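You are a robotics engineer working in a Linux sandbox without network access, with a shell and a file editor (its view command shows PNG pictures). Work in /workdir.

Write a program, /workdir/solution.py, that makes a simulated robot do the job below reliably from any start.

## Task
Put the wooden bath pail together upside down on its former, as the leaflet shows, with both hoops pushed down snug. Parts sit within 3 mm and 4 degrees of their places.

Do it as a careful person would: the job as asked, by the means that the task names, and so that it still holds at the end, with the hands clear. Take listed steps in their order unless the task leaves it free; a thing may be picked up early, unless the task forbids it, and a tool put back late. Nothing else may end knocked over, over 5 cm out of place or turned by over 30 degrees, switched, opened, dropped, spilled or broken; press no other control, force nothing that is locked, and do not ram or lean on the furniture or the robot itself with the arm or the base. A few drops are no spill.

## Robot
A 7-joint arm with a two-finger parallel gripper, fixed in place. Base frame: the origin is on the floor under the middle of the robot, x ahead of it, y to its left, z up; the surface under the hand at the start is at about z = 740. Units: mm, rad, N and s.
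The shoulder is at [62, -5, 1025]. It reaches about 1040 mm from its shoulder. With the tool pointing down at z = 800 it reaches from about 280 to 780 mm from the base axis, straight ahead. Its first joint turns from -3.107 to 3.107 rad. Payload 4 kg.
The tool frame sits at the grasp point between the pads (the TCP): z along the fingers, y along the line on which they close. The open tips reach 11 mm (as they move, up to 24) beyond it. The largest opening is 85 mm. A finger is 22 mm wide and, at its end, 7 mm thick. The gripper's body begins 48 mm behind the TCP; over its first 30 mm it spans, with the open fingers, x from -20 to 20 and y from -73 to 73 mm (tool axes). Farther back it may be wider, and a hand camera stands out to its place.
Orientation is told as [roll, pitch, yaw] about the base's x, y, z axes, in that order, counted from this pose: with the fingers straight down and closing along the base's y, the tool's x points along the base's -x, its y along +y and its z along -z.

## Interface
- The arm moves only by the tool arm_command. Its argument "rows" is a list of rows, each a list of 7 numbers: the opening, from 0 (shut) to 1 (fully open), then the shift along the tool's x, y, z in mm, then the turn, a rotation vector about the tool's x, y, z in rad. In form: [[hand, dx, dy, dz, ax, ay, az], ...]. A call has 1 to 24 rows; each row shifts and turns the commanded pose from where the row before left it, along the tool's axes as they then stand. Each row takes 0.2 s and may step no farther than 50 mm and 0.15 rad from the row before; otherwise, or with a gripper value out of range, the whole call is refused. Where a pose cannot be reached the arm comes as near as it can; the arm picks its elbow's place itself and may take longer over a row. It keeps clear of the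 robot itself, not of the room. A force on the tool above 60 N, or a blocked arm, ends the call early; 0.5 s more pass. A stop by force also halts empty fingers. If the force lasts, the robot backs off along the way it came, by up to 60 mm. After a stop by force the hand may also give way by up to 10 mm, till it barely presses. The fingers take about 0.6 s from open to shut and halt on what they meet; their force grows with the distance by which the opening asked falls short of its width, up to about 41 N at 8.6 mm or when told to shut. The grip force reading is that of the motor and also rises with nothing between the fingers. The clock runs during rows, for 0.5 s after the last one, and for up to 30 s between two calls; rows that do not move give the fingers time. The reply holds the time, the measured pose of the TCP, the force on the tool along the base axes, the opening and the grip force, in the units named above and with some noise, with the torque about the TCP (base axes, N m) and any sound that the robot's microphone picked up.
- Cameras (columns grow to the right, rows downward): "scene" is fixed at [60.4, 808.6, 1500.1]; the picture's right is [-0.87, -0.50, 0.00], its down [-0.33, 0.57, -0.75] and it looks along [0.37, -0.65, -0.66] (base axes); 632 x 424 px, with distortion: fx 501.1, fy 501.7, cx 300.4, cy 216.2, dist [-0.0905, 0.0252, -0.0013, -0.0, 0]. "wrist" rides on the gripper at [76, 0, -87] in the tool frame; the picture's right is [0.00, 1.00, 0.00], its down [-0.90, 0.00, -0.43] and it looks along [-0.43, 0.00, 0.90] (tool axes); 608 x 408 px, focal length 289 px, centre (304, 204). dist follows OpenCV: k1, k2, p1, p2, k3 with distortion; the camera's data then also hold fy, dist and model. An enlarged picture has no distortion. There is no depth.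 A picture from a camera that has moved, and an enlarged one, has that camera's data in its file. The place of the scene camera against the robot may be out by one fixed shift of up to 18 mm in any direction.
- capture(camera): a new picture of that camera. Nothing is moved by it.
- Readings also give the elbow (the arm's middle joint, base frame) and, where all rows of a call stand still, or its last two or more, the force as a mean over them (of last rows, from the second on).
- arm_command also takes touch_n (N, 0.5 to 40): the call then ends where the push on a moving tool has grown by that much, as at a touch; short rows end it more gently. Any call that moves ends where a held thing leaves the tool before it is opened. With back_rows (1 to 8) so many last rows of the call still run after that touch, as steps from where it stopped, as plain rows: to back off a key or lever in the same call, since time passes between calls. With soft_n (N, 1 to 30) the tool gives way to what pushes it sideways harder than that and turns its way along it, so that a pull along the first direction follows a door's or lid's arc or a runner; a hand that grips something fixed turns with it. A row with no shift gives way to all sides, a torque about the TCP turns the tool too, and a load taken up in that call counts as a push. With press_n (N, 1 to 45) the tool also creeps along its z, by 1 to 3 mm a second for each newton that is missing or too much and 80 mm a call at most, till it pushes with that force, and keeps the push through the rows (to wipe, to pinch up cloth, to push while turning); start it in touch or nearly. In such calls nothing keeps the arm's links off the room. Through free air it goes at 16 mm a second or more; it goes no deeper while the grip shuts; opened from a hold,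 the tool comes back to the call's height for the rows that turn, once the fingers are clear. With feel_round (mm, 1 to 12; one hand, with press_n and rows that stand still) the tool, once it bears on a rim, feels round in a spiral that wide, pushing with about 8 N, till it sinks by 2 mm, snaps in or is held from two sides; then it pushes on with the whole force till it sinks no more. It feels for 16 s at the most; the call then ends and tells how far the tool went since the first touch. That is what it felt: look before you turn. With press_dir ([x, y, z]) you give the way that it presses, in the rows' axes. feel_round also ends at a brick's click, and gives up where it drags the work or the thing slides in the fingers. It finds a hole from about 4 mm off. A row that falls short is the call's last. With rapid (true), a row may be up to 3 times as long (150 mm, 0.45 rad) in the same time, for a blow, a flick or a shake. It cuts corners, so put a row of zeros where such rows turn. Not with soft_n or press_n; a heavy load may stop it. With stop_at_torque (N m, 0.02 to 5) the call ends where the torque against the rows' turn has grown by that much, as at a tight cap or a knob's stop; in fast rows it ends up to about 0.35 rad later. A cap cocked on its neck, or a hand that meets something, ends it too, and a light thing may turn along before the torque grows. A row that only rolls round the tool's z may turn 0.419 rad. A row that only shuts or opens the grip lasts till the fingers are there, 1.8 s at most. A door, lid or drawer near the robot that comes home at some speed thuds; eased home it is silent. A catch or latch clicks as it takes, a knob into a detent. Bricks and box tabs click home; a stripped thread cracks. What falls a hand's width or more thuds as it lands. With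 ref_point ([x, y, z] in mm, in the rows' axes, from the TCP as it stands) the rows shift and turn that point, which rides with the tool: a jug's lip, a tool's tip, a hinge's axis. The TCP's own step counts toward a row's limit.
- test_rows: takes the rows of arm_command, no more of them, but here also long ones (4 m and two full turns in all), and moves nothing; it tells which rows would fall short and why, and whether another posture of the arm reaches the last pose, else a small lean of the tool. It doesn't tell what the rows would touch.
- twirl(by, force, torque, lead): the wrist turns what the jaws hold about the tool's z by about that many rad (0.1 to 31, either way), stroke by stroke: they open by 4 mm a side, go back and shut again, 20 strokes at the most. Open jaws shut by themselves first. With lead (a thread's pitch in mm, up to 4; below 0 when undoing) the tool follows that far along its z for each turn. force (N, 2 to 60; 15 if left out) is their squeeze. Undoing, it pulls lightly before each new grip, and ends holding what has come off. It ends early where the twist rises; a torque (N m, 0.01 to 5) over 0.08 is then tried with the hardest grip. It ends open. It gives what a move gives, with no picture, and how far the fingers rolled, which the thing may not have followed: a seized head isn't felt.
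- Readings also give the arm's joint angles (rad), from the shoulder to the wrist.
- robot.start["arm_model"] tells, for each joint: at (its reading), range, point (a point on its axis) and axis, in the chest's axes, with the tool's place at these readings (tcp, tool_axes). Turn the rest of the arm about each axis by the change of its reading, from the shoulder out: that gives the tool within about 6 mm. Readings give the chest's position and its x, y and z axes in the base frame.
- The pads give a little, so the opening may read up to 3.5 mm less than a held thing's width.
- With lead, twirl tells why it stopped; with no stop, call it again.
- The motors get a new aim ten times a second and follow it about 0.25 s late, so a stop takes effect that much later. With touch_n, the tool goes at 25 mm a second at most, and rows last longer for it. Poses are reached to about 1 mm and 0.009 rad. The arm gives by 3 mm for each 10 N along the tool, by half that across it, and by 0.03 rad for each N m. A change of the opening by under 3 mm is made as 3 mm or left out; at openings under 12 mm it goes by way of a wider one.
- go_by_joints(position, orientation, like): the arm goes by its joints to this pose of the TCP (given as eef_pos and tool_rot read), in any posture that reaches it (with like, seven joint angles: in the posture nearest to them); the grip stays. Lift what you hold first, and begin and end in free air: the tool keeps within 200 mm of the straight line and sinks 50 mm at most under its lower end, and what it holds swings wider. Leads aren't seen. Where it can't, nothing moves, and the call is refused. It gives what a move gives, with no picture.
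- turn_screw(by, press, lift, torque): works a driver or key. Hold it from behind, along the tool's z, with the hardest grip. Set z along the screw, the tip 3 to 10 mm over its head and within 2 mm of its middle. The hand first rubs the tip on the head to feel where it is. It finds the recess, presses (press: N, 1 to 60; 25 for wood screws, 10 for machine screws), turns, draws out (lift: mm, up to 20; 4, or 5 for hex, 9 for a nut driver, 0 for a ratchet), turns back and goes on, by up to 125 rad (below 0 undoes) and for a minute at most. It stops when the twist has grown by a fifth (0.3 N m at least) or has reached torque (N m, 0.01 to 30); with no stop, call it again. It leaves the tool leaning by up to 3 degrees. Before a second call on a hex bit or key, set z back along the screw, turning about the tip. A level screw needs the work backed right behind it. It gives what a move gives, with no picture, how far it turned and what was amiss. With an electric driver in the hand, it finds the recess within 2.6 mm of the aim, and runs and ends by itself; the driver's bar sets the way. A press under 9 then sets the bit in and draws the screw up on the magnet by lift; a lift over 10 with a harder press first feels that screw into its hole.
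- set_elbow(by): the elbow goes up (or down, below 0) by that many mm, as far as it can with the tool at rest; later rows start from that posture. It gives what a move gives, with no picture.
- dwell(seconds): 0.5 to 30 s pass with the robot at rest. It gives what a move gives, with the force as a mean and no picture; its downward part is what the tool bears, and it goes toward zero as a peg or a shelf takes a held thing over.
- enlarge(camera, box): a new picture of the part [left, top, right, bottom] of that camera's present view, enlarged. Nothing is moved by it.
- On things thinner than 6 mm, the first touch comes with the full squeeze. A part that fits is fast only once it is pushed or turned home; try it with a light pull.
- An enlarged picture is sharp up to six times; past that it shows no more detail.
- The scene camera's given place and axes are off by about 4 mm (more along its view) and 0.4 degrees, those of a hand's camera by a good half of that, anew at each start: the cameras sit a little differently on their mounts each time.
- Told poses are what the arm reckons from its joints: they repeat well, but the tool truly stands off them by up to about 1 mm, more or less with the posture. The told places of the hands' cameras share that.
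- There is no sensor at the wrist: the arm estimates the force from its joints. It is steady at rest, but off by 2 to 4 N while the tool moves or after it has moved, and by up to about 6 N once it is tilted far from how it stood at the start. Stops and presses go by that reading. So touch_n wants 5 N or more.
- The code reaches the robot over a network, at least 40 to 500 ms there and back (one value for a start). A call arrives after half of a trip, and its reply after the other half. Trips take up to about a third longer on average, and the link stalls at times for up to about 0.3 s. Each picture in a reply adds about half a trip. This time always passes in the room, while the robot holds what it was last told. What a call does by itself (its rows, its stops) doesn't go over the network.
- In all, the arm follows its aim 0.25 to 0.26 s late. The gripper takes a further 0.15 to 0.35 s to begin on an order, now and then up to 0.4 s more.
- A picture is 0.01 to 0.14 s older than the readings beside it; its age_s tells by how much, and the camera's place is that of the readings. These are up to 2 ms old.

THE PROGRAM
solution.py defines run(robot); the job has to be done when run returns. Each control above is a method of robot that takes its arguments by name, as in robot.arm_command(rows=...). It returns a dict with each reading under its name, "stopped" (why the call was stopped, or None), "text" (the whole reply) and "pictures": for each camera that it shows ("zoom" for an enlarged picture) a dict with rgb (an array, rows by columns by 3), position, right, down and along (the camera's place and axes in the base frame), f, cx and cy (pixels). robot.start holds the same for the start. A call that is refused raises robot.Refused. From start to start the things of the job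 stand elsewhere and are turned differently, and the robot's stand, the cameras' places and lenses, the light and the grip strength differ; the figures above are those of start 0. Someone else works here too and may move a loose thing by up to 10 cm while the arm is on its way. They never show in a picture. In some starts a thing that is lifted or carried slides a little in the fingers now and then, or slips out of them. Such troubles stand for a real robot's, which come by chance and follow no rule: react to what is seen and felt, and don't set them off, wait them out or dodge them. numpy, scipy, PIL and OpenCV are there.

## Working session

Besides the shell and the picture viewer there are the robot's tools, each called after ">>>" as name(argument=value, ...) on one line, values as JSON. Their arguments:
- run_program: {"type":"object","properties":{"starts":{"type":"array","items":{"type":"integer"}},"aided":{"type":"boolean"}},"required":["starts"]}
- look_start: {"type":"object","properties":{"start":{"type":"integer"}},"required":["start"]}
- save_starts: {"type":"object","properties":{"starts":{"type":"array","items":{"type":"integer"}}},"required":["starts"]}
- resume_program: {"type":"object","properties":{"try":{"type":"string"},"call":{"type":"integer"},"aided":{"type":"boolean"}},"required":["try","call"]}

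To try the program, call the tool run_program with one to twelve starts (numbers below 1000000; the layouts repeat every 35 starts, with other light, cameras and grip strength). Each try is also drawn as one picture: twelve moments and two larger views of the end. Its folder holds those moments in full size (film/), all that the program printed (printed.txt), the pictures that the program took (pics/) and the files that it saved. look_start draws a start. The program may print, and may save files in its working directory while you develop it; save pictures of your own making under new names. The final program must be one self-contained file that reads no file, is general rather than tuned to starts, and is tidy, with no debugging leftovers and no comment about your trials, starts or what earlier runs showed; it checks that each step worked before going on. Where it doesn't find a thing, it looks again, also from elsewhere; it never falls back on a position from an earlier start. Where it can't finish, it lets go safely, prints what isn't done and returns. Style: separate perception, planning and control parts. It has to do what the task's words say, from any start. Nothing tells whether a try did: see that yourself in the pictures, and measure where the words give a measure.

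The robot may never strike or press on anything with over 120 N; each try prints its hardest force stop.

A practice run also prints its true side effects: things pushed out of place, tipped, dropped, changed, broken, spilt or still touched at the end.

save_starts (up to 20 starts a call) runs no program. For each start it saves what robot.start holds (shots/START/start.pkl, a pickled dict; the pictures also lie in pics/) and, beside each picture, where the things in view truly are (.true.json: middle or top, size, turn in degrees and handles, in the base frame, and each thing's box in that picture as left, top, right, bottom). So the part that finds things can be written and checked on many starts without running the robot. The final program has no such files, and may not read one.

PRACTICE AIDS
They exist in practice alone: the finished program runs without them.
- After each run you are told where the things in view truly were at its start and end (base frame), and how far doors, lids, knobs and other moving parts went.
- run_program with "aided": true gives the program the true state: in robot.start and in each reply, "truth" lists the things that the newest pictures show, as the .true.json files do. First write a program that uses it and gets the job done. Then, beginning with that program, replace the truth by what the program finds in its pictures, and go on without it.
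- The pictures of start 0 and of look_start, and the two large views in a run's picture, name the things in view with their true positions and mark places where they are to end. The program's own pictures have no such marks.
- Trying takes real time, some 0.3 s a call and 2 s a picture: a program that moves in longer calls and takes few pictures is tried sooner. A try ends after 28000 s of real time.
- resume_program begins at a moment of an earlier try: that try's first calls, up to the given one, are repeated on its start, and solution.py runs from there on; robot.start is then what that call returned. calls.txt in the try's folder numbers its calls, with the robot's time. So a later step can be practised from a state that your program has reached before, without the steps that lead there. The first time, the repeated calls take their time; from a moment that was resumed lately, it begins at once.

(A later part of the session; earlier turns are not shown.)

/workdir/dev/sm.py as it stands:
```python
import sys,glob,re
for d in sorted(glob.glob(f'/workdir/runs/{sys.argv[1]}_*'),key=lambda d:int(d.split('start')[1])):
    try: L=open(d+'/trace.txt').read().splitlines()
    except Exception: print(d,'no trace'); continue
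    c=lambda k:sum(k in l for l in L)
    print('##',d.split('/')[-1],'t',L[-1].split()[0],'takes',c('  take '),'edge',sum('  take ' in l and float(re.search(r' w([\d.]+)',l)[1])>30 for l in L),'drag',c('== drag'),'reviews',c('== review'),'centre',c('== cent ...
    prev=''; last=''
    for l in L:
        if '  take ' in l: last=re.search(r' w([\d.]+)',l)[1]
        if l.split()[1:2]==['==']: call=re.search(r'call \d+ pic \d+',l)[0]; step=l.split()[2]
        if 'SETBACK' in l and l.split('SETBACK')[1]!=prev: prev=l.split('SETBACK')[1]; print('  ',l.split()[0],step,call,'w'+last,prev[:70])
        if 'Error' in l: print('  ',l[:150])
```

>>> run_program(starts=[171,172,173,176,178,182,187,189], aided=true)

```text
start 171: the program ran to its end; ended at 203 s after 105 calls; force stops 0; side effects: none; picture: runs/027_start171/film.png
truly, at the start (base frame, mm): pail former middle [618.0, -46.0, 789.0], turned -87.0 degrees; pail bottom middle [570.0, -282.0, 791.0], turned -89.0 degrees; pail stave middle [671.0, 373.0, 752.0], turned 106.0 degrees; pail stave middle [519.0, 323.0, 796.0], turned 180.0 degrees; pail stave middle [519.0, 260.0, 796.0], turned 180.0 degrees; pail stave middle [519.0, 197.0, 796.0], turned 180.0 degrees; pail stave middle [519.0, 134.0, 796.0], turned 180.0 degrees; pail stave middle [579.0, 386.0, 796.0], turned 180.0 degrees; pail stave middle [579.0, 323.0, 796.0], turned 180.0 degrees; pail stave middle [579.0, 260.0, 796.0], turned 180.0 degrees; pail stave middle [579.0, 197.0, 796.0], turned 180.0 degrees; pail stave middle [579.0, 134.0, 796.0], turned 180.0 degrees; thin copper hoop middle [771.0, 211.0, 752.0], turned 146.0 degrees; broad copper hoop middle [589.0, -411.0, 756.0], turned 171.0 degrees
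truly, at the end (base frame, mm): pail former middle [618.0, -46.0, 789.0], turned -87.0 degrees; pail bottom middle [618.0, -46.0, 843.0], turned -67.0 degrees; pail stave middle [671.0, 373.0, 752.0], turned 106.0 degrees; pail stave middle [519.0, 323.0, 796.0], turned 180.0 degrees; pail stave middle [519.0, 260.0, 796.0], turned 180.0 degrees; pail stave middle [519.0, 197.0, 796.0], turned 180.0 degrees; pail stave middle [519.0, 134.0, 796.0], turned 180.0 degrees; pail stave middle [579.0, 386.0, 796.0], turned 180.0 degrees; pail stave middle [579.0, 323.0, 796.0], turned 180.0 degrees; pail stave middle [579.0, 260.0, 796.0], turned 180.0 degrees; pail stave middle [579.0, 197.0, 796.0], turned 180.0 degrees; pail stave middle [617.0, -126.0, 808.0], turned -91.0 degrees; thin copper hoop middle [771.0, 211.0, 752.0], turned 146.0 degrees; broad copper hoop middle [589.0, -411.0, 756.0], turned 171.0 degrees; hoop board middle [656.0, -325.0, 763.0], turned -89.0 degrees
Not done: time and what comes after.
t 203 calls 105 pics 40 cpu 17

start 172: the program ran to its end; ended at 225 s after 113 calls; force stops 0; side effects: none; picture: runs/027_start172/film.png
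truly, at the start (base frame, mm): pail former middle [550.0, -46.0, 789.0], turned -91.0 degrees; pail bottom middle [492.0, -272.0, 791.0], turned -95.0 degrees; pail stave middle [417.0, 384.0, 796.0], turned -180.0 degrees; pail stave middle [417.0, 321.0, 796.0], turned -180.0 degrees; pail stave middle [417.0, 258.0, 796.0], turned -180.0 degrees; pail stave middle [417.0, 195.0, 796.0], turned -180.0 degrees; pail stave middle [417.0, 132.0, 796.0], turned -180.0 degrees; pail stave middle [477.0, 384.0, 796.0], turned -180.0 degrees; pail stave middle [477.0, 321.0, 796.0], turned -180.0 degrees; pail stave middle [477.0, 258.0, 796.0], turned -180.0 degrees; pail stave middle [562.0, 351.0, 752.0], turned 98.0 degrees; pail stave middle [477.0, 132.0, 796.0], turned -180.0 degrees; thin copper hoop middle [619.0, 218.0, 752.0], turned -90.0 degrees; broad copper hoop middle [663.0, -382.0, 756.0], turned -16.0 degrees; stave rack middle [553.0, 258.0, 758.0], turned -90.0 degrees
truly, at the end (base frame, mm): pail former middle [550.0, -46.0, 789.0], turned -91.0 degrees; pail bottom middle [508.0, -210.0, 785.0], turned -99.0 degrees; pail stave middle [417.0, 384.0, 796.0], turned -180.0 degrees; pail stave middle [417.0, 321.0, 796.0], turned -180.0 degrees; pail stave middle [417.0, 258.0, 796.0], turned -180.0 degrees; pail stave middle [417.0, 195.0, 796.0], turned -180.0 degrees; pail stave middle [417.0, 132.0, 796.0], turned -180.0 degrees; pail stave middle [477.0, 384.0, 796.0], turned -180.0 degrees; pail stave middle [477.0, 321.0, 796.0], turned -180.0 degrees; pail stave middle [477.0, 258.0, 796.0], turned -180.0 degrees; pail stave middle [562.0, 351.0, 752.0], turned 98.0 degrees; pail stave middle [477.0, 132.0, 796.0], turned -180.0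 degrees; thin copper hoop middle [619.0, 218.0, 752.0], turned -90.0 degrees; broad copper hoop middle [663.0, -382.0, 756.0], turned -16.0 degrees; hoop board middle [572.0, -324.0, 763.0], turned -95.0 degrees
Not done: time and what comes after.
t 225 calls 113 pics 48 cpu 24

start 173: the program ran to its end; ended at 235 s after 109 calls; force stops 0; side effects: none; picture: runs/027_start173/film.png
truly, at the start (base frame, mm): pail former middle [480.0, 3.0, 789.0], turned -95.0 degrees; pail bottom middle [408.0, -234.0, 791.0], turned -91.0 degrees; pail stave middle [383.0, 444.0, 796.0], turned -178.0 degrees; pail stave middle [385.0, 382.0, 796.0], turned -178.0 degrees; pail stave middle [387.0, 319.0, 796.0], turned -178.0 degrees; pail stave middle [389.0, 256.0, 796.0], turned -178.0 degrees; pail stave middle [587.0, 417.0, 752.0], turned 152.0 degrees; pail stave middle [512.0, 348.0, 761.0], turned 134.0 degrees; pail stave middle [517.0, 394.0, 766.0], turned 105.0 degrees; pail stave middle [447.0, 321.0, 796.0], turned -178.0 degrees; pail stave middle [449.0, 258.0, 796.0], turned -178.0 degrees; pail stave middle [451.0, 195.0, 796.0], turned -178.0 degrees; thin copper hoop middle [590.0, 285.0, 752.0], turned -88.0 degrees; broad copper hoop middle [628.0, -306.0, 756.0], turned -80.0 degrees
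truly, at the end (base frame, mm): pail former middle [480.0, 3.0, 789.0], turned -95.0 degrees; pail bottom middle [480.0, 4.0, 843.0], turned -82.0 degrees; pail stave middle [383.0, 444.0, 796.0], turned -178.0 degrees; pail stave middle [385.0, 382.0, 796.0], turned -178.0 degrees; pail stave middle [387.0, 319.0, 796.0], turned -178.0 degrees; pail stave middle [389.0, 256.0, 796.0], turned -178.0 degrees; pail stave middle [587.0, 417.0, 752.0], turned 152.0 degrees; pail stave middle [512.0, 348.0, 761.0], turned 134.0 degrees; pail stave middle [517.0, 394.0, 766.0], turned 105.0 degrees; pail stave middle [447.0, 321.0, 796.0], turned -178.0 degrees; pail stave middle [449.0, 258.0, 796.0], turned -178.0 degrees; pail stave middle [451.0, 194.0, 796.0], turned -178.0 degrees; thin copper hoop middle [590.0, 285.0, 752.0], turned -88.0 degrees; broad copper hoop middle [628.0, -306.0, 756.0], turned -80.0 degrees; stave rack middle [523.0, 323.0, 758.0], turned -88.0 degrees
Not done: time and what comes after.
t 235 calls 109 pics 42 cpu 33

start 176: the program ran to its end; ended at 224 s after 104 calls; force stops 0; side effects: none; picture: runs/027_start176/film.png
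truly, at the start (base frame, mm): pail former middle [509.0, 164.0, 789.0], turned -91.0 degrees; pail bottom middle [462.0, -75.0, 791.0], turned -98.0 degrees; pail stave middle [369.0, 586.0, 796.0], turned 180.0 degrees; pail stave middle [516.0, 563.0, 752.0], turned -178.0 degrees; pail stave middle [369.0, 460.0, 796.0], turned 180.0 degrees; pail stave middle [369.0, 397.0, 796.0], turned 180.0 degrees; pail stave middle [369.0, 334.0, 796.0], turned 180.0 degrees; pail stave middle [429.0, 586.0, 796.0], turned 180.0 degrees; pail stave middle [429.0, 523.0, 796.0], turned 180.0 degrees; pail stave middle [429.0, 460.0, 796.0], turned 180.0 degrees; pail stave middle [429.0, 397.0, 796.0], turned 180.0 degrees; pail stave middle [429.0, 334.0, 796.0], turned 180.0 degrees; thin copper hoop middle [571.0, 420.0, 752.0], turned -90.0 degrees; broad copper hoop middle [657.0, -215.0, 756.0], turned 27.0 degrees; stave rack middle [505.0, 460.0, 758.0], turned -90.0 degrees
truly, at the end (base frame, mm): pail former middle [509.0, 164.0, 789.0], turned -91.0 degrees; pail bottom middle [512.0, 143.0, 843.0], turned -77.0 degrees; pail stave middle [369.0, 586.0, 796.0], turned 180.0 degrees; pail stave middle [516.0, 563.0, 752.0], turned -178.0 degrees; pail stave middle [369.0, 460.0, 796.0], turned 180.0 degrees; pail stave middle [369.0, 397.0, 796.0], turned 180.0 degrees; pail stave middle [369.0, 334.0, 796.0], turned 180.0 degrees; pail stave middle [429.0, 586.0, 796.0], turned 180.0 degrees; pail stave middle [429.0, 523.0, 796.0], turned 180.0 degrees; pail stave middle [429.0, 460.0, 796.0], turned 180.0 degrees; pail stave middle [429.0, 397.0, 796.0], turned 180.0 degrees; pail stave middle [429.0, 334.0, 796.0], turned 180.0 degrees; thin copper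 hoop middle [571.0, 420.0, 752.0], turned -90.0 degrees; broad copper hoop middle [657.0, -215.0, 756.0], turned 27.0 degrees; hoop board middle [540.0, -132.0, 763.0], turned -98.0 degrees
Not done: time and what comes after.
t 224 calls 104 pics 40 cpu 24

start 178: the program ran to its end; ended at 218 s after 103 calls; force stops 0; side effects: none; picture: runs/027_start178/film.png
truly, at the start (base frame, mm): pail former middle [552.0, 113.0, 789.0], turned 82.0 degrees; pail bottom middle [472.0, -145.0, 791.0], turned -89.0 degrees; pail stave middle [419.0, 536.0, 796.0], turned 180.0 degrees; pail stave middle [419.0, 473.0, 796.0], turned 180.0 degrees; pail stave middle [419.0, 410.0, 796.0], turned 180.0 degrees; pail stave middle [419.0, 347.0, 796.0], turned 180.0 degrees; pail stave middle [419.0, 284.0, 796.0], turned 180.0 degrees; pail stave middle [561.0, 562.0, 752.0], turned -39.0 degrees; pail stave middle [479.0, 473.0, 796.0], turned 180.0 degrees; pail stave middle [556.0, 484.0, 758.0], turned -103.0 degrees; pail stave middle [479.0, 347.0, 796.0], turned 180.0 degrees; pail stave middle [479.0, 284.0, 796.0], turned 180.0 degrees; thin copper hoop middle [621.0, 370.0, 752.0], turned -90.0 degrees; broad copper hoop middle [657.0, -160.0, 756.0], turned 7.0 degrees; stave rack middle [555.0, 410.0, 758.0], turned -90.0 degrees
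truly, at the end (base frame, mm): pail former middle [552.0, 113.0, 789.0], turned 82.0 degrees; pail bottom middle [552.0, 114.0, 843.0], turned -79.0 degrees; pail stave middle [419.0, 536.0, 796.0], turned 180.0 degrees; pail stave middle [419.0, 473.0, 796.0], turned 180.0 degrees; pail stave middle [419.0, 410.0, 796.0], turned 180.0 degrees; pail stave middle [419.0, 347.0, 796.0], turned 180.0 degrees; pail stave middle [419.0, 284.0, 796.0], turned 180.0 degrees; pail stave middle [561.0, 562.0, 752.0], turned -39.0 degrees; pail stave middle [479.0, 473.0, 796.0], turned 180.0 degrees; pail stave middle [556.0, 484.0, 758.0], turned -103.0 degrees; pail stave middle [479.0, 347.0, 796.0], turned 180.0 degrees; pail stave middle [479.0, 284.0, 796.0], turned 180.0 degrees; thin copper hoop middle [621.0, 370.0, 752.0], turned -90.0 degrees; broad copper hoop middle [657.0, -160.0, 756.0], turned 7.0 degrees; hoop board middle [558.0, -189.0, 763.0], turned -89.0 degrees
Not done: time and what comes after.
t 218 calls 103 pics 44 cpu 46

start 182: the program ran to its end; ended at 229 s after 104 calls; force stops 0; side effects: none; picture: runs/027_start182/film.png
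truly, at the start (base frame, mm): pail former middle [542.0, 71.0, 789.0], turned -89.0 degrees; pail bottom middle [493.0, -171.0, 791.0], turned -96.0 degrees; pail stave middle [421.0, 490.0, 796.0], turned -178.0 degrees; pail stave middle [554.0, 470.0, 752.0], turned -152.0 degrees; pail stave middle [426.0, 364.0, 796.0], turned -178.0 degrees; pail stave middle [428.0, 301.0, 796.0], turned -178.0 degrees; pail stave middle [431.0, 238.0, 796.0], turned -178.0 degrees; pail stave middle [481.0, 492.0, 796.0], turned -178.0 degrees; pail stave middle [484.0, 429.0, 796.0], turned -178.0 degrees; pail stave middle [486.0, 366.0, 796.0], turned -178.0 degrees; pail stave middle [488.0, 303.0, 796.0], turned -178.0 degrees; pail stave middle [490.0, 240.0, 796.0], turned -178.0 degrees; thin copper hoop middle [629.0, 331.0, 752.0], turned -88.0 degrees; broad copper hoop middle [624.0, -314.0, 756.0], turned -16.0 degrees; hoop board middle [572.0, -225.0, 763.0], turned -96.0 degrees
truly, at the end (base frame, mm): pail former middle [542.0, 71.0, 789.0], turned -89.0 degrees; pail bottom middle [534.0, 57.0, 843.0], turned -98.0 degrees; pail stave middle [421.0, 490.0, 796.0], turned -178.0 degrees; pail stave middle [554.0, 470.0, 752.0], turned -152.0 degrees; pail stave middle [426.0, 364.0, 796.0], turned -178.0 degrees; pail stave middle [428.0, 301.0, 796.0], turned -178.0 degrees; pail stave middle [431.0, 238.0, 796.0], turned -178.0 degrees; pail stave middle [481.0, 492.0, 796.0], turned -178.0 degrees; pail stave middle [484.0, 429.0, 796.0], turned -178.0 degrees; pail stave middle [486.0, 366.0, 796.0], turned -178.0 degrees; pail stave middle [488.0, 303.0, 796.0], turned -178.0 degrees; pail stave middle [490.0, 240.0, 796.0], turned -178.0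 degrees; thin copper hoop middle [629.0, 331.0, 752.0], turned -88.0 degrees; broad copper hoop middle [625.0, -311.0, 756.0], turned -17.0 degrees; hoop board middle [575.0, -221.0, 763.0], turned -97.0 degrees; bath pail leaflet middle [926.0, 90.0, 873.0], turned -73.0 degrees
Not done: time and what comes after.
t 228 calls 104 pics 40 cpu 24

start 187: the program ran to its end; ended at 255 s after 125 calls; force stops 0; side effects: none; picture: runs/027_start187/film.png
truly, at the start (base frame, mm): pail former middle [598.0, 112.0, 789.0], turned -93.0 degrees; pail bottom middle [516.0, -129.0, 791.0], turned -87.0 degrees; pail stave middle [449.0, 531.0, 796.0], turned -178.0 degrees; pail stave middle [451.0, 468.0, 796.0], turned -178.0 degrees; pail stave middle [453.0, 405.0, 796.0], turned -178.0 degrees; pail stave middle [455.0, 342.0, 796.0], turned -178.0 degrees; pail stave middle [457.0, 279.0, 796.0], turned -178.0 degrees; pail stave middle [509.0, 533.0, 796.0], turned -178.0 degrees; pail stave middle [511.0, 470.0, 796.0], turned -178.0 degrees; pail stave middle [513.0, 407.0, 796.0], turned -178.0 degrees; pail stave middle [515.0, 344.0, 796.0], turned -178.0 degrees; pail stave middle [517.0, 281.0, 796.0], turned -178.0 degrees; thin copper hoop middle [704.0, 413.0, 752.0], turned 148.0 degrees; broad copper hoop middle [721.0, -227.0, 756.0], turned -150.0 degrees
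truly, at the end (base frame, mm): pail former middle [598.0, 112.0, 789.0], turned -93.0 degrees; pail bottom middle [583.0, 20.0, 808.0], turned -51.0 degrees; pail stave middle [449.0, 531.0, 796.0], turned -178.0 degrees; pail stave middle [451.0, 468.0, 796.0], turned -178.0 degrees; pail stave middle [453.0, 405.0, 796.0], turned -178.0 degrees; pail stave middle [455.0, 342.0, 796.0], turned -178.0 degrees; pail stave middle [457.0, 279.0, 796.0], turned -178.0 degrees; pail stave middle [509.0, 533.0, 796.0], turned -178.0 degrees; pail stave middle [511.0, 470.0, 796.0], turned -178.0 degrees; pail stave middle [513.0, 407.0, 796.0], turned -178.0 degrees; pail stave middle [515.0, 344.0, 796.0], turned -178.0 degrees; pail stave middle [517.0, 281.0, 796.0], turned -178.0 degrees; thin copper hoop middle [704.0, 413.0, 752.0], turned 148.0 degrees; broad copper hoop middle [721.0, -227.0, 756.0], turned -150.0 degrees; stave rack middle [589.0, 410.0, 758.0], turned -88.0 degrees; bath pail leaflet middle [992.0, 145.0, 873.0], turned -96.0 degrees
Not done: time and what comes after.
t 255 calls 125 pics 56 cpu 38

start 189: the program ran to its end; ended at 229 s after 118 calls; force stops 0; side effects: none; picture: runs/027_start189/film.png
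truly, at the start (base frame, mm): pail former middle [517.0, 111.0, 789.0], turned -97.0 degrees; pail bottom middle [452.0, -141.0, 791.0], turned -97.0 degrees; pail stave middle [361.0, 536.0, 796.0], turned -172.0 degrees; pail stave middle [369.0, 473.0, 796.0], turned -172.0 degrees; pail stave middle [377.0, 411.0, 796.0], turned -172.0 degrees; pail stave middle [385.0, 348.0, 796.0], turned -172.0 degrees; pail stave middle [394.0, 286.0, 796.0], turned -172.0 degrees; pail stave middle [420.0, 544.0, 796.0], turned -172.0 degrees; pail stave middle [428.0, 481.0, 796.0], turned -172.0 degrees; pail stave middle [437.0, 419.0, 796.0], turned -172.0 degrees; pail stave middle [445.0, 356.0, 796.0], turned -172.0 degrees; pail stave middle [453.0, 294.0, 796.0], turned -172.0 degrees; thin copper hoop middle [601.0, 424.0, 752.0], turned -24.0 degrees; broad copper hoop middle [648.0, -251.0, 756.0], turned -30.0 degrees
truly, at the end (base frame, mm): pail former middle [517.0, 111.0, 789.0], turned -97.0 degrees; pail bottom middle [485.0, -59.0, 772.0], turned -90.0 degrees; pail stave middle [361.0, 536.0, 796.0], turned -172.0 degrees; pail stave middle [369.0, 473.0, 796.0], turned -172.0 degrees; pail stave middle [377.0, 411.0, 796.0], turned -172.0 degrees; pail stave middle [385.0, 348.0, 796.0], turned -172.0 degrees; pail stave middle [394.0, 286.0, 796.0], turned -172.0 degrees; pail stave middle [420.0, 544.0, 796.0], turned -172.0 degrees; pail stave middle [428.0, 481.0, 796.0], turned -172.0 degrees; pail stave middle [437.0, 419.0, 796.0], turned -172.0 degrees; pail stave middle [445.0, 356.0, 796.0], turned -172.0 degrees; pail stave middle [453.0, 294.0, 796.0], turned -172.0 degrees; thin copper hoop middle [601.0, 424.0, 752.0], turned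 -24.0 degrees; broad copper hoop middle [648.0, -251.0, 756.0], turned -30.0 degrees; hoop board middle [530.0, -196.0, 763.0], turned -97.0 degrees; bath pail leaflet middle [857.0, 116.0, 873.0], turned -84.0 degrees
Not done: time and what comes after.
t 229 calls 118 pics 51 cpu 16
```

```bash
cd /workdir && python3 dev/sm.py 027; for s in 172 187 189 176 182; do echo == $s; grep -n -i "drop\|setback" runs/027_start$s/trace.txt | cut -c1-200; done
```

```text
## 027_start171 t 201 takes 2 edge 0 drag 0 reviews 2 centre 1 joints 0
   99 lay_bottom call 43 pic 17 w10.0  the bottom slipped out of the fingers
## 027_start172 t 212 takes 1 edge 0 drag 0 reviews 4 centre 0 joints 0
   102 lay_bottom call 44 pic 17 w10.0  the bottom slipped out of the fingers
   157 overview call 60 pic 24 w10.0  there is no way to take the bottom
## 027_start173 t 230 takes 2 edge 0 drag 0 reviews 2 centre 1 joints 1
   138 lay_bottom call 56 pic 23 w10.0  the bottom slipped out of the fingers
## 027_start176 t 222 takes 2 edge 0 drag 0 reviews 2 centre 0 joints 0
   121 lay_bottom call 50 pic 20 w10.0  the bottom slipped out of the fingers
## 027_start178 t 217 takes 1 edge 0 drag 0 reviews 3 centre 1 joints 0
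   148 lay_bottom call 58 pic 24 w10.0  the bottom slipped out of the fingers
## 027_start182 t 227 takes 2 edge 0 drag 0 reviews 2 centre 0 joints 0
   122 lay_bottom call 48 pic 20 w10.0  the bottom slipped out of the fingers
## 027_start187 t 250 takes 1 edge 0 drag 0 reviews 2 centre 0 joints 0
   143 lay_bottom call 63 pic 27 w10.0  the bottom slipped out of the fingers
   250 overview call 79 pic 34 w10.0  there is no way to find the bottom
## 027_start189 t 227 takes 1 edge 0 drag 0 reviews 4 centre 0 joints 0
   96 lay_bottom call 43 pic 17 w10.0  the bottom slipped out of the fingers
   148 overview call 59 pic 24 w10.0  there is no way to take the bottom
== 172
34:99   DROP bottom [463.6, -258.9, 886.3] 390
35:102   SETBACK the bottom slipped out of the fingers
50:157   SETBACK there is no way to take the bottom
63:197   SETBACK there is no way to take the bottom
== 187
38:139   DROP bottom [575.6, -16.3, 868.4] 419
39:143   SETBACK the bottom slipped out of the fingers
53:250   SETBACK there is no way to find the bottom
== 189
33:93   DROP bottom [445.1, -142.3, 864.0] 329
34:96   SETBACK the bottom slipped out of the fingers
48:148   SETBACK there is no way to take the bottom
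60:186   SETBACK there is no way to take the bottom
73:227   SETBACK there is no way to take the bottom
== 176
36:119   DROP bottom [425.1, -173.5, 859.5] 340
37:121   SETBACK the bottom slipped out of the fingers
== 182
34:119   DROP bottom [439.5, -261.6, 858.2] 392
35:122   SETBACK the bottom slipped out of the fingers
```

```bash
cd /workdir && cat src/f_plan.py
```

```text
# =============================================================================================
# Planning: the grips and ways that there are for each part
# =============================================================================================

CRUISE = TABLE_Z + 145          # what hangs no lower than this passes over all the parts
WELL_INSIDE = 150.0             # a load is lifted high only so far in from the boards' front
BESIDE_FORMER = 135.0           # a stave nearer than this to the former's middle may be in the way


@dataclass(eq=False)
class Way:
    """Poses of the tool from free air to a goal, and the posture at the first of them."""
    poses: list
    cost: float = 0.0
    joints: np.ndarray = None

    goal = property(lambda self: self.poses[-1])


@dataclass(eq=False)
class Grip:
    """A way to a thing, the jaws' opening on it and when they hold, and the thing's pose in the tool then."""
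    way: Way
    opening: float
    width: float
    held: Pose
    leeway: float = 2.0
    closing: tuple = (0,)       # the openings asked for, one after another
    sink: float = 0.0           # how far the fingertips are pressed on the board


def clearance(body, poses, things):
    """The least distance of a body's points, at any of the poses, from the things and the table."""
    points = np.vstack([pose.apply(body) for pose in poses])
    middle, reach = (points.min(0) + points.max(0)) / 2, np.linalg.norm(np.ptp(points, axis=0)) / 2
    near = [thing for thing in things if thing.distance(middle[None], reach + 25)[0] < reach + 25]
    return min([points[:, 2].min() - TABLE_Z] + [thing.distance(points).min() for thing in near])


def between(poses, step=12.0):
    """The poses, with more of them in the gaps."""
    return [poses[0]] + [a.towards(b, share) for a, b in zip(poses, poses[1:])
                         for share in np.linspace(0, 1, int(a.gap(b)[0] / step) + 2)[1:]]


def viewpoints(camera, target, distance, leans):
    """Poses of the empty hand from which the camera looks at the target, at these leans off the vertical."""
    eye = Pose.from_axes(0 * Z, camera.told.y, camera.sight).R
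    sides = heading(deg(np.arange(0, 360, 30)))
    sights = [np.sin(lean) * side - np.cos(lean) * Z for lean in leans for side in (sides if lean else sides[:1])]
    tools = [camera.aimed(Pose.from_axes(target, down, sight).R @ eye.T, target, distance)
             for sight in sights for down in sides]
    return [tool for tool in tools if tool.z[2] < -0.8 and tool.p[2] > CRUISE]


def lifting_ways(world, tool, held):
    """Ways, to be gone backwards, that take the load in from the table's edge while it is still low."""
    inward = max(world.front() + WELL_INSIDE - tool.apply(held.p)[0], 0)
    return [Way([tool.shifted(lift * Z + share * inward * (X + aside * Y)), tool.shifted(lift * Z)],
                lift / 5 + abs(aside) + 30 * (1 - share))
            for lift, aside, share in product((14, 25, 39, 55, 80, 110), (0, -0.4, 0.4, -0.8, 0.8), (1, 0.6, 0.35))]


# The bottom is taken by its rim where that overhangs, and slid to the former's middle afterwards.

def bottom_grips(world, bottom):
    """Grips from the side; it is best if the fingers point to the former, as the hand need not turn then."""
    middle, grips = bottom.pose.apply(5 * Z), []
    for way_in, side in product(heading(deg(np.arange(0, 360, 10))), (1, -1)):
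        level = Pose.from_axes(middle - 77 * way_in, side * Z, way_in)
        tool = level.turned(np.cross(Z, way_in) * deg(9), bottom.pose.p + PEDESTAL_RADIUS * way_in)
        before = tool.shifted(-40 * way_in)
        way = Way([before.shifted(95 * Z), before, tool], angle_between(way_in, -world.off_centre(bottom)) / 2)
        grips.append(Grip(way, 52, 10, level.inv() @ bottom.pose, 5, (38, 24, 14, 0)))
    return grips


def bottom_ways(world, held):
    """Ways to lay the held bottom on the former, short of its middle by what the lower finger needs."""
    hand, ways = held.inv(), []
    short = max(100 - np.linalg.norm(hand.p[:2]), 0)
    for angle in deg(np.arange(0, 360, 10)):
        turn = Pose(R=rot(Z * (angle - bearing(hand.p))))
        tool = Pose(world.on_former(short, angle, FORMER_TOP + 0.5).p) @ turn @ hand
        ways.append(Way([tool.shifted(25 * Z), tool.shifted(12 * Z), tool]))
    return ways


def centring_ways(world, bottom):
    """Ways on which the two fingertips, 40 mm apart, push the bottom to the former's middle."""
    stop = np.sqrt(BOTTOM_RADIUS ** 2 - 20 ** 2) + PAD_HALF_WIDTH - 0.1
    ways = []
    for aside, side in product(deg([0, -12, 12, -25, 25, -50, 50]), (1, -1)):
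        place = world.on_former(stop, bearing(world.off_centre(bottom)) + aside, FORMER_TOP + 2 + tip_reach(40))
        tool = Pose.from_axes(place.p, side * place.y, -Z)
        before = tool.shifted(place.x * (world.radius(bottom) + 9))
        ways.append(Way([before.shifted(50 * Z), before, tool], 10 * abs(aside)))
    return ways


# A stave goes on the former held by its faces at the narrow end. One that lies is first
# taken by its edges and stood against a rail of the rack.

def face_grips(stave):
    """Grips on the narrow end. A leaning stave may be taken with more upright fingers, which right it as they shut."""
    grips = []
    slanted = [(0, 12, 10), (18, -3, 7), (18, 8, 7), (35, 10, 4.5), (55, 17, 4.5), (70, 15.5, 8)]
    holds = [(0, 0, 10), (0, 0, 6.5), (0, 0, 5), *slanted, *((-swing, -across, depth) for swing, across, depth in slanted)]
    for (swing, across, depth), side in product(holds, (1, -1)):
        bend = rot(Z * across / 77)
        tip = bend @ [76.25 + SLOPE * depth, 0, 50 - depth] - STAVE_RADIUS * X
        down = bend @ rot(OUT_OF_STAVE * deg(-swing)) @ -ALONG_STAVE
        hold = Pose.from_axes(tip - down * tip_reach(10), side * bend @ OUT_OF_STAVE, down)
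        tool = stave.pose @ hold
        slant = np.arcsin(np.clip(tool.y[2], -0.25, 0.25))
        righting = tool.turned(unit(np.cross(Z, tool.y)) * slant, stave.pose.apply(tip))
        cost = abs(swing) / 12 + abs(across) / 6 + (10 - depth) / 2
        for (tool, more), opening in product([(tool, 0)] + [(righting, 3)] * bool(abs(slant) > deg(3)), (30, 20)):
            way = Way([tool.shifted(-62 * tool.z), tool.shifted(-22 * tool.z), tool], cost + more + 0.15 * (30 - opening))
            grips.append(Grip(way, opening, 9.3, hold.inv()))
    return grips


def edge_grips(stave, floor, leans, spots=(6, 18, -6, 30, -18, 40, -30, -40)):
    """Grips across the stave at these spots along it, as deep as the floor allows, leaning towards its narrow end."""
    stave = stave.at(stave.pose.shifted(-Z * min(clearance(STAVE.skin, [stave.pose], floor), 0)))
    shares = np.linspace(0, 1, 101)
    ridges = [stave.pose.apply(STAVE_WALL.place(np.column_stack([np.ones(101), np.full(101, side), shares])))
              for side in (0, 1)]
    up, along = stave.pose.R @ OUT_OF_STAVE, stave.pose.R @ ALONG_STAVE
    level = unit(np.cross(along, Z))
    rolls = (0,) if abs(stave.pose.y[2]) < 0.04 else (0, 0.5, 1)
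    depths, grips = np.arange(-6, 10.1, 0.2), []
    for lean, spot, roll in product(leans, spots, rolls):
        across = unit((1 - roll) * stave.pose.y + roll * level * np.sign(level @ stave.pose.y))
        ends = [ridge[50 + spot] for ridge in ridges]
        width = abs((ends[1] - ends[0]) @ across)
        down = -np.cos(deg(lean)) * np.sign(up[2]) * up - np.sin(deg(lean)) * along
        tool = Pose.from_axes(np.mean(ends, 0), across, down - across * (down @ across))
        tips = tool.apply(list(product((-11, 0, 11), np.outer((-1, 1), width / 2 + np.array([0, 6, 12])).ravel(), [0])))
        sunk = tips + depths[:, None, None] * tool.z
        gaps = np.min([sunk[..., 2] - TABLE_Z] + [board.distance(sunk) for board in floor], (0, 2))
        tool = tool.shifted(tool.z * (depths[np.argmax(np.r_[gaps[1:], 0] < 0.2)] - tip_reach(width)))
        bite = min(np.minimum(tip_reach(width) - z, PAD_HALF_WIDTH - np.abs(x)).max()
                   for x, _, z in (tool.local(ridge).T for ridge in ridges))
        cost = abs(lean - leans[0]) / 20 + abs(spot - 4) / 14 + 0.3 * roll + max(5 - bite, 0)
        for tool, (play, more) in product((tool, tool.turned(np.pi * tool.z)), ((11, 0), (6, 1))):
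            if bite > 1.8 and tool.z[2] < -0.5:
                way = Way([tool.shifted(-70 * tool.z), tool.shifted(-25 * tool.z), tool], cost + more)
                grips.append(Grip(way, round(width + play), width, tool.inv() @ stave.pose, 0.9, (width - 4.5,), 0.8))
    return grips


def seating_way(world, held, tuck):
    """Down outside the next place, in between the neighbours, and into the groove with the foot tucked in a little."""
    place = world.next_place()
    place = place.turned(place.y * tuck / 100, place.apply(50 * Z))
    poses = [place.shifted(out * place.x + up * Z) @ held.inv() for out, up in ((9, 128), (9, 30), (8, 9), (0.5, 8), (0.6, 0))]
    lift = max(1.2 - clearance(hand_points(15), poses[-1:], world.all(BOTTOM)), 0.8)
    return Way(poses[:-1] + [poses[-1].shifted(lift * Z)], lift)


def standing_ways(rack, held):
    """Ways that stand the held stave on the rack with its hollow side against a tall rail."""
    ways = []
    for rail, side, x in product(TALL_RAILS, (1, -1), np.arange(-126, 127, 21)):
        place = rack.pose @ Pose((x, rail + side * 8.5, 50.8), rot(Z * side * np.pi / 2) @ rot(Y * deg(0.5)))
        steps = [(5, 90), (5, 40), (3, 15), (0, 14), (0, 0)]
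        ways.append(Way([place.shifted(out * place.x + up * Z) @ held.inv() for out, up in steps],
                        abs(x) / 100 - rail / 60))
    return ways


def lowering_way(tool, cost=0.0):
    return Way([tool.shifted(70 * Z), tool.shifted(20 * Z), tool], cost)


def burden(stave, world):
    """How much it would disturb loose staves and hoops to lift this stave."""
    others = [thing for thing in world.loose() + world.all(*HOOP_SEATS) if thing is not stave]
    lifted = [stave.pose.shifted(Z * lift) for lift in (5, 12, 25, 50)]
    covered = [other for other in others if clearance(STAVE.skin, lifted, [other]) < -1]
    leaning = [other for other in others if other.shape is STAVE and overlap(stave, other) > -0.99
               and deg(6) < angle_between(other.pose.z, Z) and other.pose.z[2] < stave.pose.z[2] and stave.pose.z[2] > 0.5]
    return 30 * len(covered) + 15 * len(leaning)


def pressing_tools(stave, others):
    """Poses of the nearly shut fingers on the stave's upper face, edge or end that have room, each with its lean."""
    spots = (6.2, 0, 0), (-1, 25, 0), (-2.5, 0, 50), (-2, 0, 0), (-1, -25, 0), (6, 0, -50)
    up = stave.pose.R[2] * [1.7, 1, 1.3]
    spot = stave.pose.apply(spots[np.argmax(np.r_[up, -up])])
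    for lean, way, side in product((0, 12, 24, 36), heading(deg(np.arange(0, 360, 30))), (1, -1)):
        tool = Pose.from_axes(spot, side * np.cross(Z, way), np.tan(deg(lean)) * way - Z)
        tool = tool.shifted(tool.x * np.sign(tool.x @ way) * PAD_HALF_WIDTH * (lean > 0) - tool.z * tip_reach(12))
        if (lean or side > 0) and clearance(hand_points(12), [tool], others) > 2:
            yield tool, lean


def dragging_ways(world, stave, kin, tried):
    """Ways down on the stave and along, that drag it to where there is more room and the arm reaches it.
    Those like the slides that were tried from here cost more."""
    others, boards = world.obstacles(stave), world.all(RACK, TRAY)
    loose = [thing for thing in others if thing.shape is not TRAY]
    sides = stave.pose.apply(list(product([0], (-34, 34), (-10, 20)))) * [1, 1, 0] + (TABLE_Z + 24) * Z
    front, stuck, weight, slides = world.front(), max(depth_in(stave, others), 0), burden(stave, world), []
    for slide in [length * way for length in (35, 60, 90) for way in heading(deg(np.arange(0, 360, 15)))]:
        end = stave.at(stave.pose.shifted(slide))
        if clearance(STAVE.core, between([stave.pose, end.pose]), others) > 0.5 - stuck:
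            room = min(thing.distance(sides + slide, 14).min() for thing in loose)
            off_board = min(board.distance(end.pose.p[None] * [1, 1, 0] + TABLE_Z * Z, 90)[0] for board in boards)
            too_far = np.linalg.norm((end.pose.p - kin.shoulder)[:2]) - 0.92 * (kin.upper_arm + kin.forearm)
            hemmed = np.maximum([too_far / 12, (170 - world.radius(end)) / 6, (front + 50 - end.pose.p[0]) / 3], 0).sum()
            repeats = sum(np.exp(-2 * angle_between(slide, other) ** 2) for other in tried)
            slides.append((weight + np.linalg.norm(slide) / 60 - room / 4 + off_board / 15 + hemmed + 8 * repeats, slide))
    return [Way([tool.shifted(-60 * tool.z), tool.shifted(8 * Z), tool, tool.shifted(slide)], cost + lean / 24)
            for tool, lean in pressing_tools(stave, others) for cost, slide in sorted(slides, key=lambda s: s[0])[:12]]


# A hoop is taken by its wall, let go round the staves' ends and pushed down with a corner of the shut fingers.

def hoop_grips(hoop):
    wall, grips = hoop.shape.solids[0], []
    for angle, slant, swing, side in product(deg(np.arange(0, 360, 15)), (5, 0, -5), (0, 10, -10, 20, -20), (1, -1)):
        out = heading(angle)
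        tip = out * (wall.outer[0] + wall.inner[0]) / 2 + Z * (2.5 + 11 * abs(np.sin(deg(swing))))
        down = rot(out * deg(swing)) @ (out * SLOPE - Z)
        hold = Pose.from_axes(tip - down * tip_reach(3), side * out, down)
        tool = hoop.pose @ hold.turned(np.cross(Z, out) * deg(5 - slant), tip + 5 * Z)
        for opening, cost in ((22, 0), (14, 1.5)):
            way = Way([tool.shifted(-85 * tool.z), tool.shifted(-26 * tool.z), tool],
                      cost + (5 - slant) / 4 + abs(swing) / 8)
            grips.append(Grip(way, opening, 3.5, hold.inv(), 1.2))
    return grips


def hoop_ways(world, held):
    """Ways that bring the held hoop level round the staves' ends, with the fingertips just above them."""
    tips = held.local([(x, y, tip_reach(14)) for x in (-11, 11) for y in (-14, 14)])
    tools = [world.on_former(0, angle, 100 + 1.3 - tips[:, 2].min()) @ held.inv() for angle in deg(np.arange(0, 360, 10))]
    return [Way([tool.shifted(45 * Z), tool.shifted(12 * Z), tool]) for tool in tools]


def pushing_ways(world, hoop, angle, height):
    """Ways along the staves that push the hoop's upper edge down to this height, at about this bearing."""
    ways = []
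    for aside, lean, side in product(deg(np.arange(-90, 91, 15)), (13, 18), (1, -1)):
        corner = world.on_former(PAIL_RADIUS + 1.2 - SLOPE * height, angle + aside, height)
        out, up = corner.x, corner.R @ ALONG_STAVE
        rise = max(hoop.pose.apply(hoop.shape.bounds[1][2] * Z + PAIL_RADIUS * hoop.pose.R.T @ out)[2] - corner.p[2], 0)
        tool = Pose.from_axes(corner.p, side * corner.y, -Z - out * np.tan(deg(lean)))
        tool = tool.shifted(tool.x * np.sign(tool.x @ out) * PAD_HALF_WIDTH - tool.z * tip_reach(0))
        steps = [(130 - height, 8), (rise + 14, 5), (rise + 5, 0), (0, 0)]
        ways.append(Way([tool.shifted(along * up + off * out) for along, off in steps], 4 * abs(aside) + (lean - 13) / 5))
    return ways


# =============================================================================================
# Planning: choosing among them
# =============================================================================================

class Planner:
    """Chooses ways that the arm can follow from its posture() and that keep clear of the things."""

    def __init__(self, kin, world, posture):
        self.kin, self.world, self.posture = kin, world, posture
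        self.mishaps = []       # the goals of ways that went wrong; their like is tried last
        self.drags = []         # where staves have been dragged from, each with the slide that was tried

    def mishaps_at(self, point, within):
        return [pose for pose in self.mishaps if np.linalg.norm(pose.p - point) < within]

    def reachable(self, ways):
        """Those of the ways that the arm can follow, also from well above, the cheapest first."""
        if not ways:
            return []
        kin = self.kin
        for way in ways:
            way.poses[0] = kin.drawn_in(way.poses[0])
        track, good = kin.follow([[kin.raised(way.poses[0], -70 * Z[None], CRUISE + 110), *way.poses] for way in ways])
        for way, postures in zip(ways, track):
            way.joints = postures[1]
            strain = np.maximum(np.abs(postures[:, 4]).max() - 1.3, 0) + 3 * np.maximum(0.5 - postures[:, 3].min(), 0)
            repeats = sum(way.goal.gap(pose)[1] < deg(7) for pose in self.mishaps_at(way.goal.p, 20))
            way.cost += 0.1 * turning_time(self.posture(), way.joints) + strain + 2 * repeats
        return sorted([way for way, ok in zip(ways, good) if ok], key=lambda way: way.cost)

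    def first_free(self, ways, body, things, leeway):
        """The best of the ways along which the body keeps clear of the things, or None."""
        return next((way for way in self.reachable(ways) if clearance(body, [way.goal], things) > leeway
                     and clearance(body, between(way.poses), things) > leeway), None)

    def free_grips(self, grips, things):
        """Yields the grips that the arm reaches and the hand has room for, the best first."""
        by_way = {grip.way: grip for grip in grips}
        for way in self.reachable(list(by_way)):
            grip = by_way[way]
            hand = hand_points(grip.opening)
            if clearance(hand, [way.goal], things) > grip.leeway:
                if clearance(hand, between([self.kin.raised(way.poses[0], hand, CRUISE), *way.poses]), things) > grip.leeway:
                    yield grip

    def transit(self, start, way, body, load):
        """Poses from above the start to above the way's first pose, and the posture there. A load does not
        swing out towards the table's edge on them, and the bottom goes low where there is room."""
        kin, world = self.kin, self.world
        for floor in CRUISE + np.array([-85, -60] * bool(load and load.shape is BOTTOM) + [0, 60, 130]):
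            up, over = (kin.raised(pose, body, min(floor, CRUISE)) for pose in (start, way.poses[0]))
            ends, _ = kin.solve(np.array([up.p, over.p]), np.array([up.R, over.R]), [self.posture(), way.joints])
            poses = kin.swing(up, over, *ends, body[::6], floor)
            if load:
                x = np.array([pose.apply(load.pose.p)[0] for pose in poses])
                short = np.minimum(np.linspace(x[0], x[-1], len(x)), world.front() + WELL_INSIDE) - x
                poses = [kin.drawn_in(pose.shifted(gap * X)) if gap > 0 else pose for pose, gap in zip(poses, short)]
            if clearance(body[::6], poses[2:-2:2], world.obstacles() if floor < CRUISE else world.bounds()) > 8:
                break
        return [up, *poses[1:], over], ends[1]

    def looks(self, tools, camera, body, count, steep):
        """Ways to some of the tool poses, whose sights are well spread and about steep off the vertical."""
        if not tools:
            return []
        track, good = self.kin.follow([[tool] for tool in tools])
        sights, upright = np.array([tool.R @ camera.sight for tool in tools]), np.array([-tool.z[2] for tool in tools])
        joints, chosen, spread = self.posture(), [], np.full(len(tools), 1.5 * steep)
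        while len(chosen) < count and good.any():
            merit = (12 * spread - 8 * np.maximum(angle_between(sights, -Z) - steep, 0) + 4 * upright
                     - 0.6 * turning_time(joints, track[:, 0]))
            best = np.argmax(np.where(good, merit, -np.inf))
            good[best] = False
            if clearance(body, [tools[best]], self.world.obstacles()) > 12 and not self.mishaps_at(tools[best].p, 20):
                joints, spread = track[best, 0], np.minimum(spread, angle_between(sights, sights[best]))
                chosen.append(Way([tools[best]], joints=joints))
        return chosen

    def seating(self, held, opening, others):
        """The way that puts the held stave at its place, or None. After a mishap the foot is tucked in otherwise."""
        world = self.world
        way = seating_way(world, held, (1.2, 2.4, 0)[len(self.mishaps_at(world.next_place().apply(60 * Z), 25)) % 3])
        seated = world.seated().values()
        strays = [thing for thing in others if thing.shape not in (FORMER, BOTTOM) and thing not in seated]
        if opening > MAX_OPENING / 2 or way.cost > 6 or clearance(held.apply(STAVE.skin), between(way.poses), strays) < 0:
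            return None
        return self.first_free([way], hand_points(15), others, 0.5)

    def standing(self, held, opening, others):
        """The way that stands the held stave in the rack, or None."""
        ways = self.reachable(standing_ways(self.world.one(RACK), held))
        return next((way for way in ways if self.has_room(way, held, opening, others, 5)), None)

    def laying(self, held, opening, others):
        """The way that lays the held stave on a board, turned so that it can be stood up from there, or None."""
        lying = resting(STAVE, rot(Y * deg(95 if held.x[2] > 0 else -85)), TABLE_Z + BOARD + 0.3)
        hold, hand = held.inv(), hand_points(round(opening - 10))
        lying = lying.shifted(Z * max(TABLE_Z + BOARD + 0.5 - (lying @ hold).apply(hand)[:, 2].min(), 0))
        if lying.p[2] > TABLE_Z + 30:
            return None
        again = edge_grips(Thing(STAVE, lying.shifted(-BOARD * Z)), [], (24,), (6,))[0].way
        loose = [thing for thing in others if thing.shape not in (RACK, TRAY)]
        spots = [board.pose.apply((x, y, 10)) for board in self.world.all(RACK, TRAY)
                 for x in np.arange(-90, 91, 30) for y in np.arange(-105, 106, 30)]
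        ways = self.reachable([lowering_way(Pose(spot * [1, 1, 0], rot(Z * yaw)) @ lying @ hold,
                                            np.linalg.norm(spot - self.world.one(RACK).pose.p) / 100)
                               for spot in spots if min(thing.distance(spot[None], 60)[0] for thing in loose) > 42
                               for yaw in deg(np.arange(0, 360, 30))])
        before = {Way([way.goal @ held @ lying.inv() @ pose.shifted(BOARD * Z) for pose in again.poses], way.cost): way
                  for way in ways}
        return next((before[later] for later in self.reachable(list(before))
                     if self.has_room(before[later], held, opening, others, 0.4)
                     and clearance(hand_points(MAX_OPENING), [later.goal.shifted(4 * Z)], others) > 3), None)

    def has_room(self, way, held, opening, others, leeway):
        """Whether the stave can be set down on this way, and the opened hand can back off."""
        hand, stave, raised = hand_points(opening), held.apply(STAVE.skin), self.kin.raised
        back = way.goal.shifted(-45 * way.goal.z)
        boards = self.world.all(RACK, TRAY)
        return (clearance(stave, [way.goal], boards) > -0.5
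                and clearance(stave, between([way.goal, way.poses[0], raised(way.poses[0], stave, CRUISE)]),
                              [thing for thing in others if thing not in boards]) > 5
                and clearance(hand, [way.goal], others) > leeway
                and clearance(hand, between([way.poses[0], way.goal, back, raised(back, hand, CRUISE)], 25), others) > leeway)

    def setting_down(self, held, opening, may_seat):
        """The way that brings the held stave nearest to its place, or None."""
        plans = [self.seating] * may_seat + [self.standing, self.laying]
        return next(filter(None, (plan(held, opening, self.world.obstacles()) for plan in plans)), None)

    def rank(self, stave):
        """Lower for a stave that is better moved first: one beside the former, or one that is free and near."""
        world, radius = self.world, self.world.radius(stave)
        return (burden(stave, world) + len(self.mishaps_at(stave.pose.p, 75)) + radius / 300 - stave.pose.z[2]
                - 12 * (radius < BESIDE_FORMER))

    def next_stave(self):
        """Which stave to move next, and the grip for it or else the way to drag it; or None."""
        world = self.world
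        floor = world.all(RACK, TRAY, BOTTOM)
        means = [(0, face_grips, self.seating),
                 (8, lambda stave: edge_grips(stave, floor, (24, 36, 17, 50, 66, 0)), self.standing),
                 (10, face_grips, self.standing),
                 (12, lambda stave: edge_grips(stave, floor, (0, -10, -20, 24, -32, -45)), self.laying)]
        ranks = {stave: self.rank(stave) for stave in world.loose()}
        astray = [stave for stave in ranks if stave.pose.z[2] < 0.95 or world.radius(stave) < BESIDE_FORMER]
        options = [*product(ranks, means[:1]), *product(astray, means[1:])]
        for stave, (_, grips, plan) in sorted(options, key=lambda option: ranks[option[0]] + option[1][0]):
            others = world.obstacles(stave)
            for grip in islice(self.free_grips(grips(stave), others), 24):
                if plan(grip.held, grip.opening, others):
                    return stave, grip
        return self.dragging([stave for stave in astray if abs(stave.pose.z[2]) < 0.8]) or self.dragging(astray or ranks)

    def dragging(self, staves):
        """Which of the staves to drag, and the way for that; or None."""
        drags = {}
        for stave in staves:
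            tried = [slide for place, slide in self.drags if np.linalg.norm(place - stave.pose.p) < 15]
            drags.update(dict.fromkeys(dragging_ways(self.world, stave, self.kin, tried), stave))
        return next(((drags[way], way) for way in self.reachable(list(drags))
                     if clearance(hand_points(12), between(way.poses), self.world.obstacles(drags[way])) > 2), None)
```

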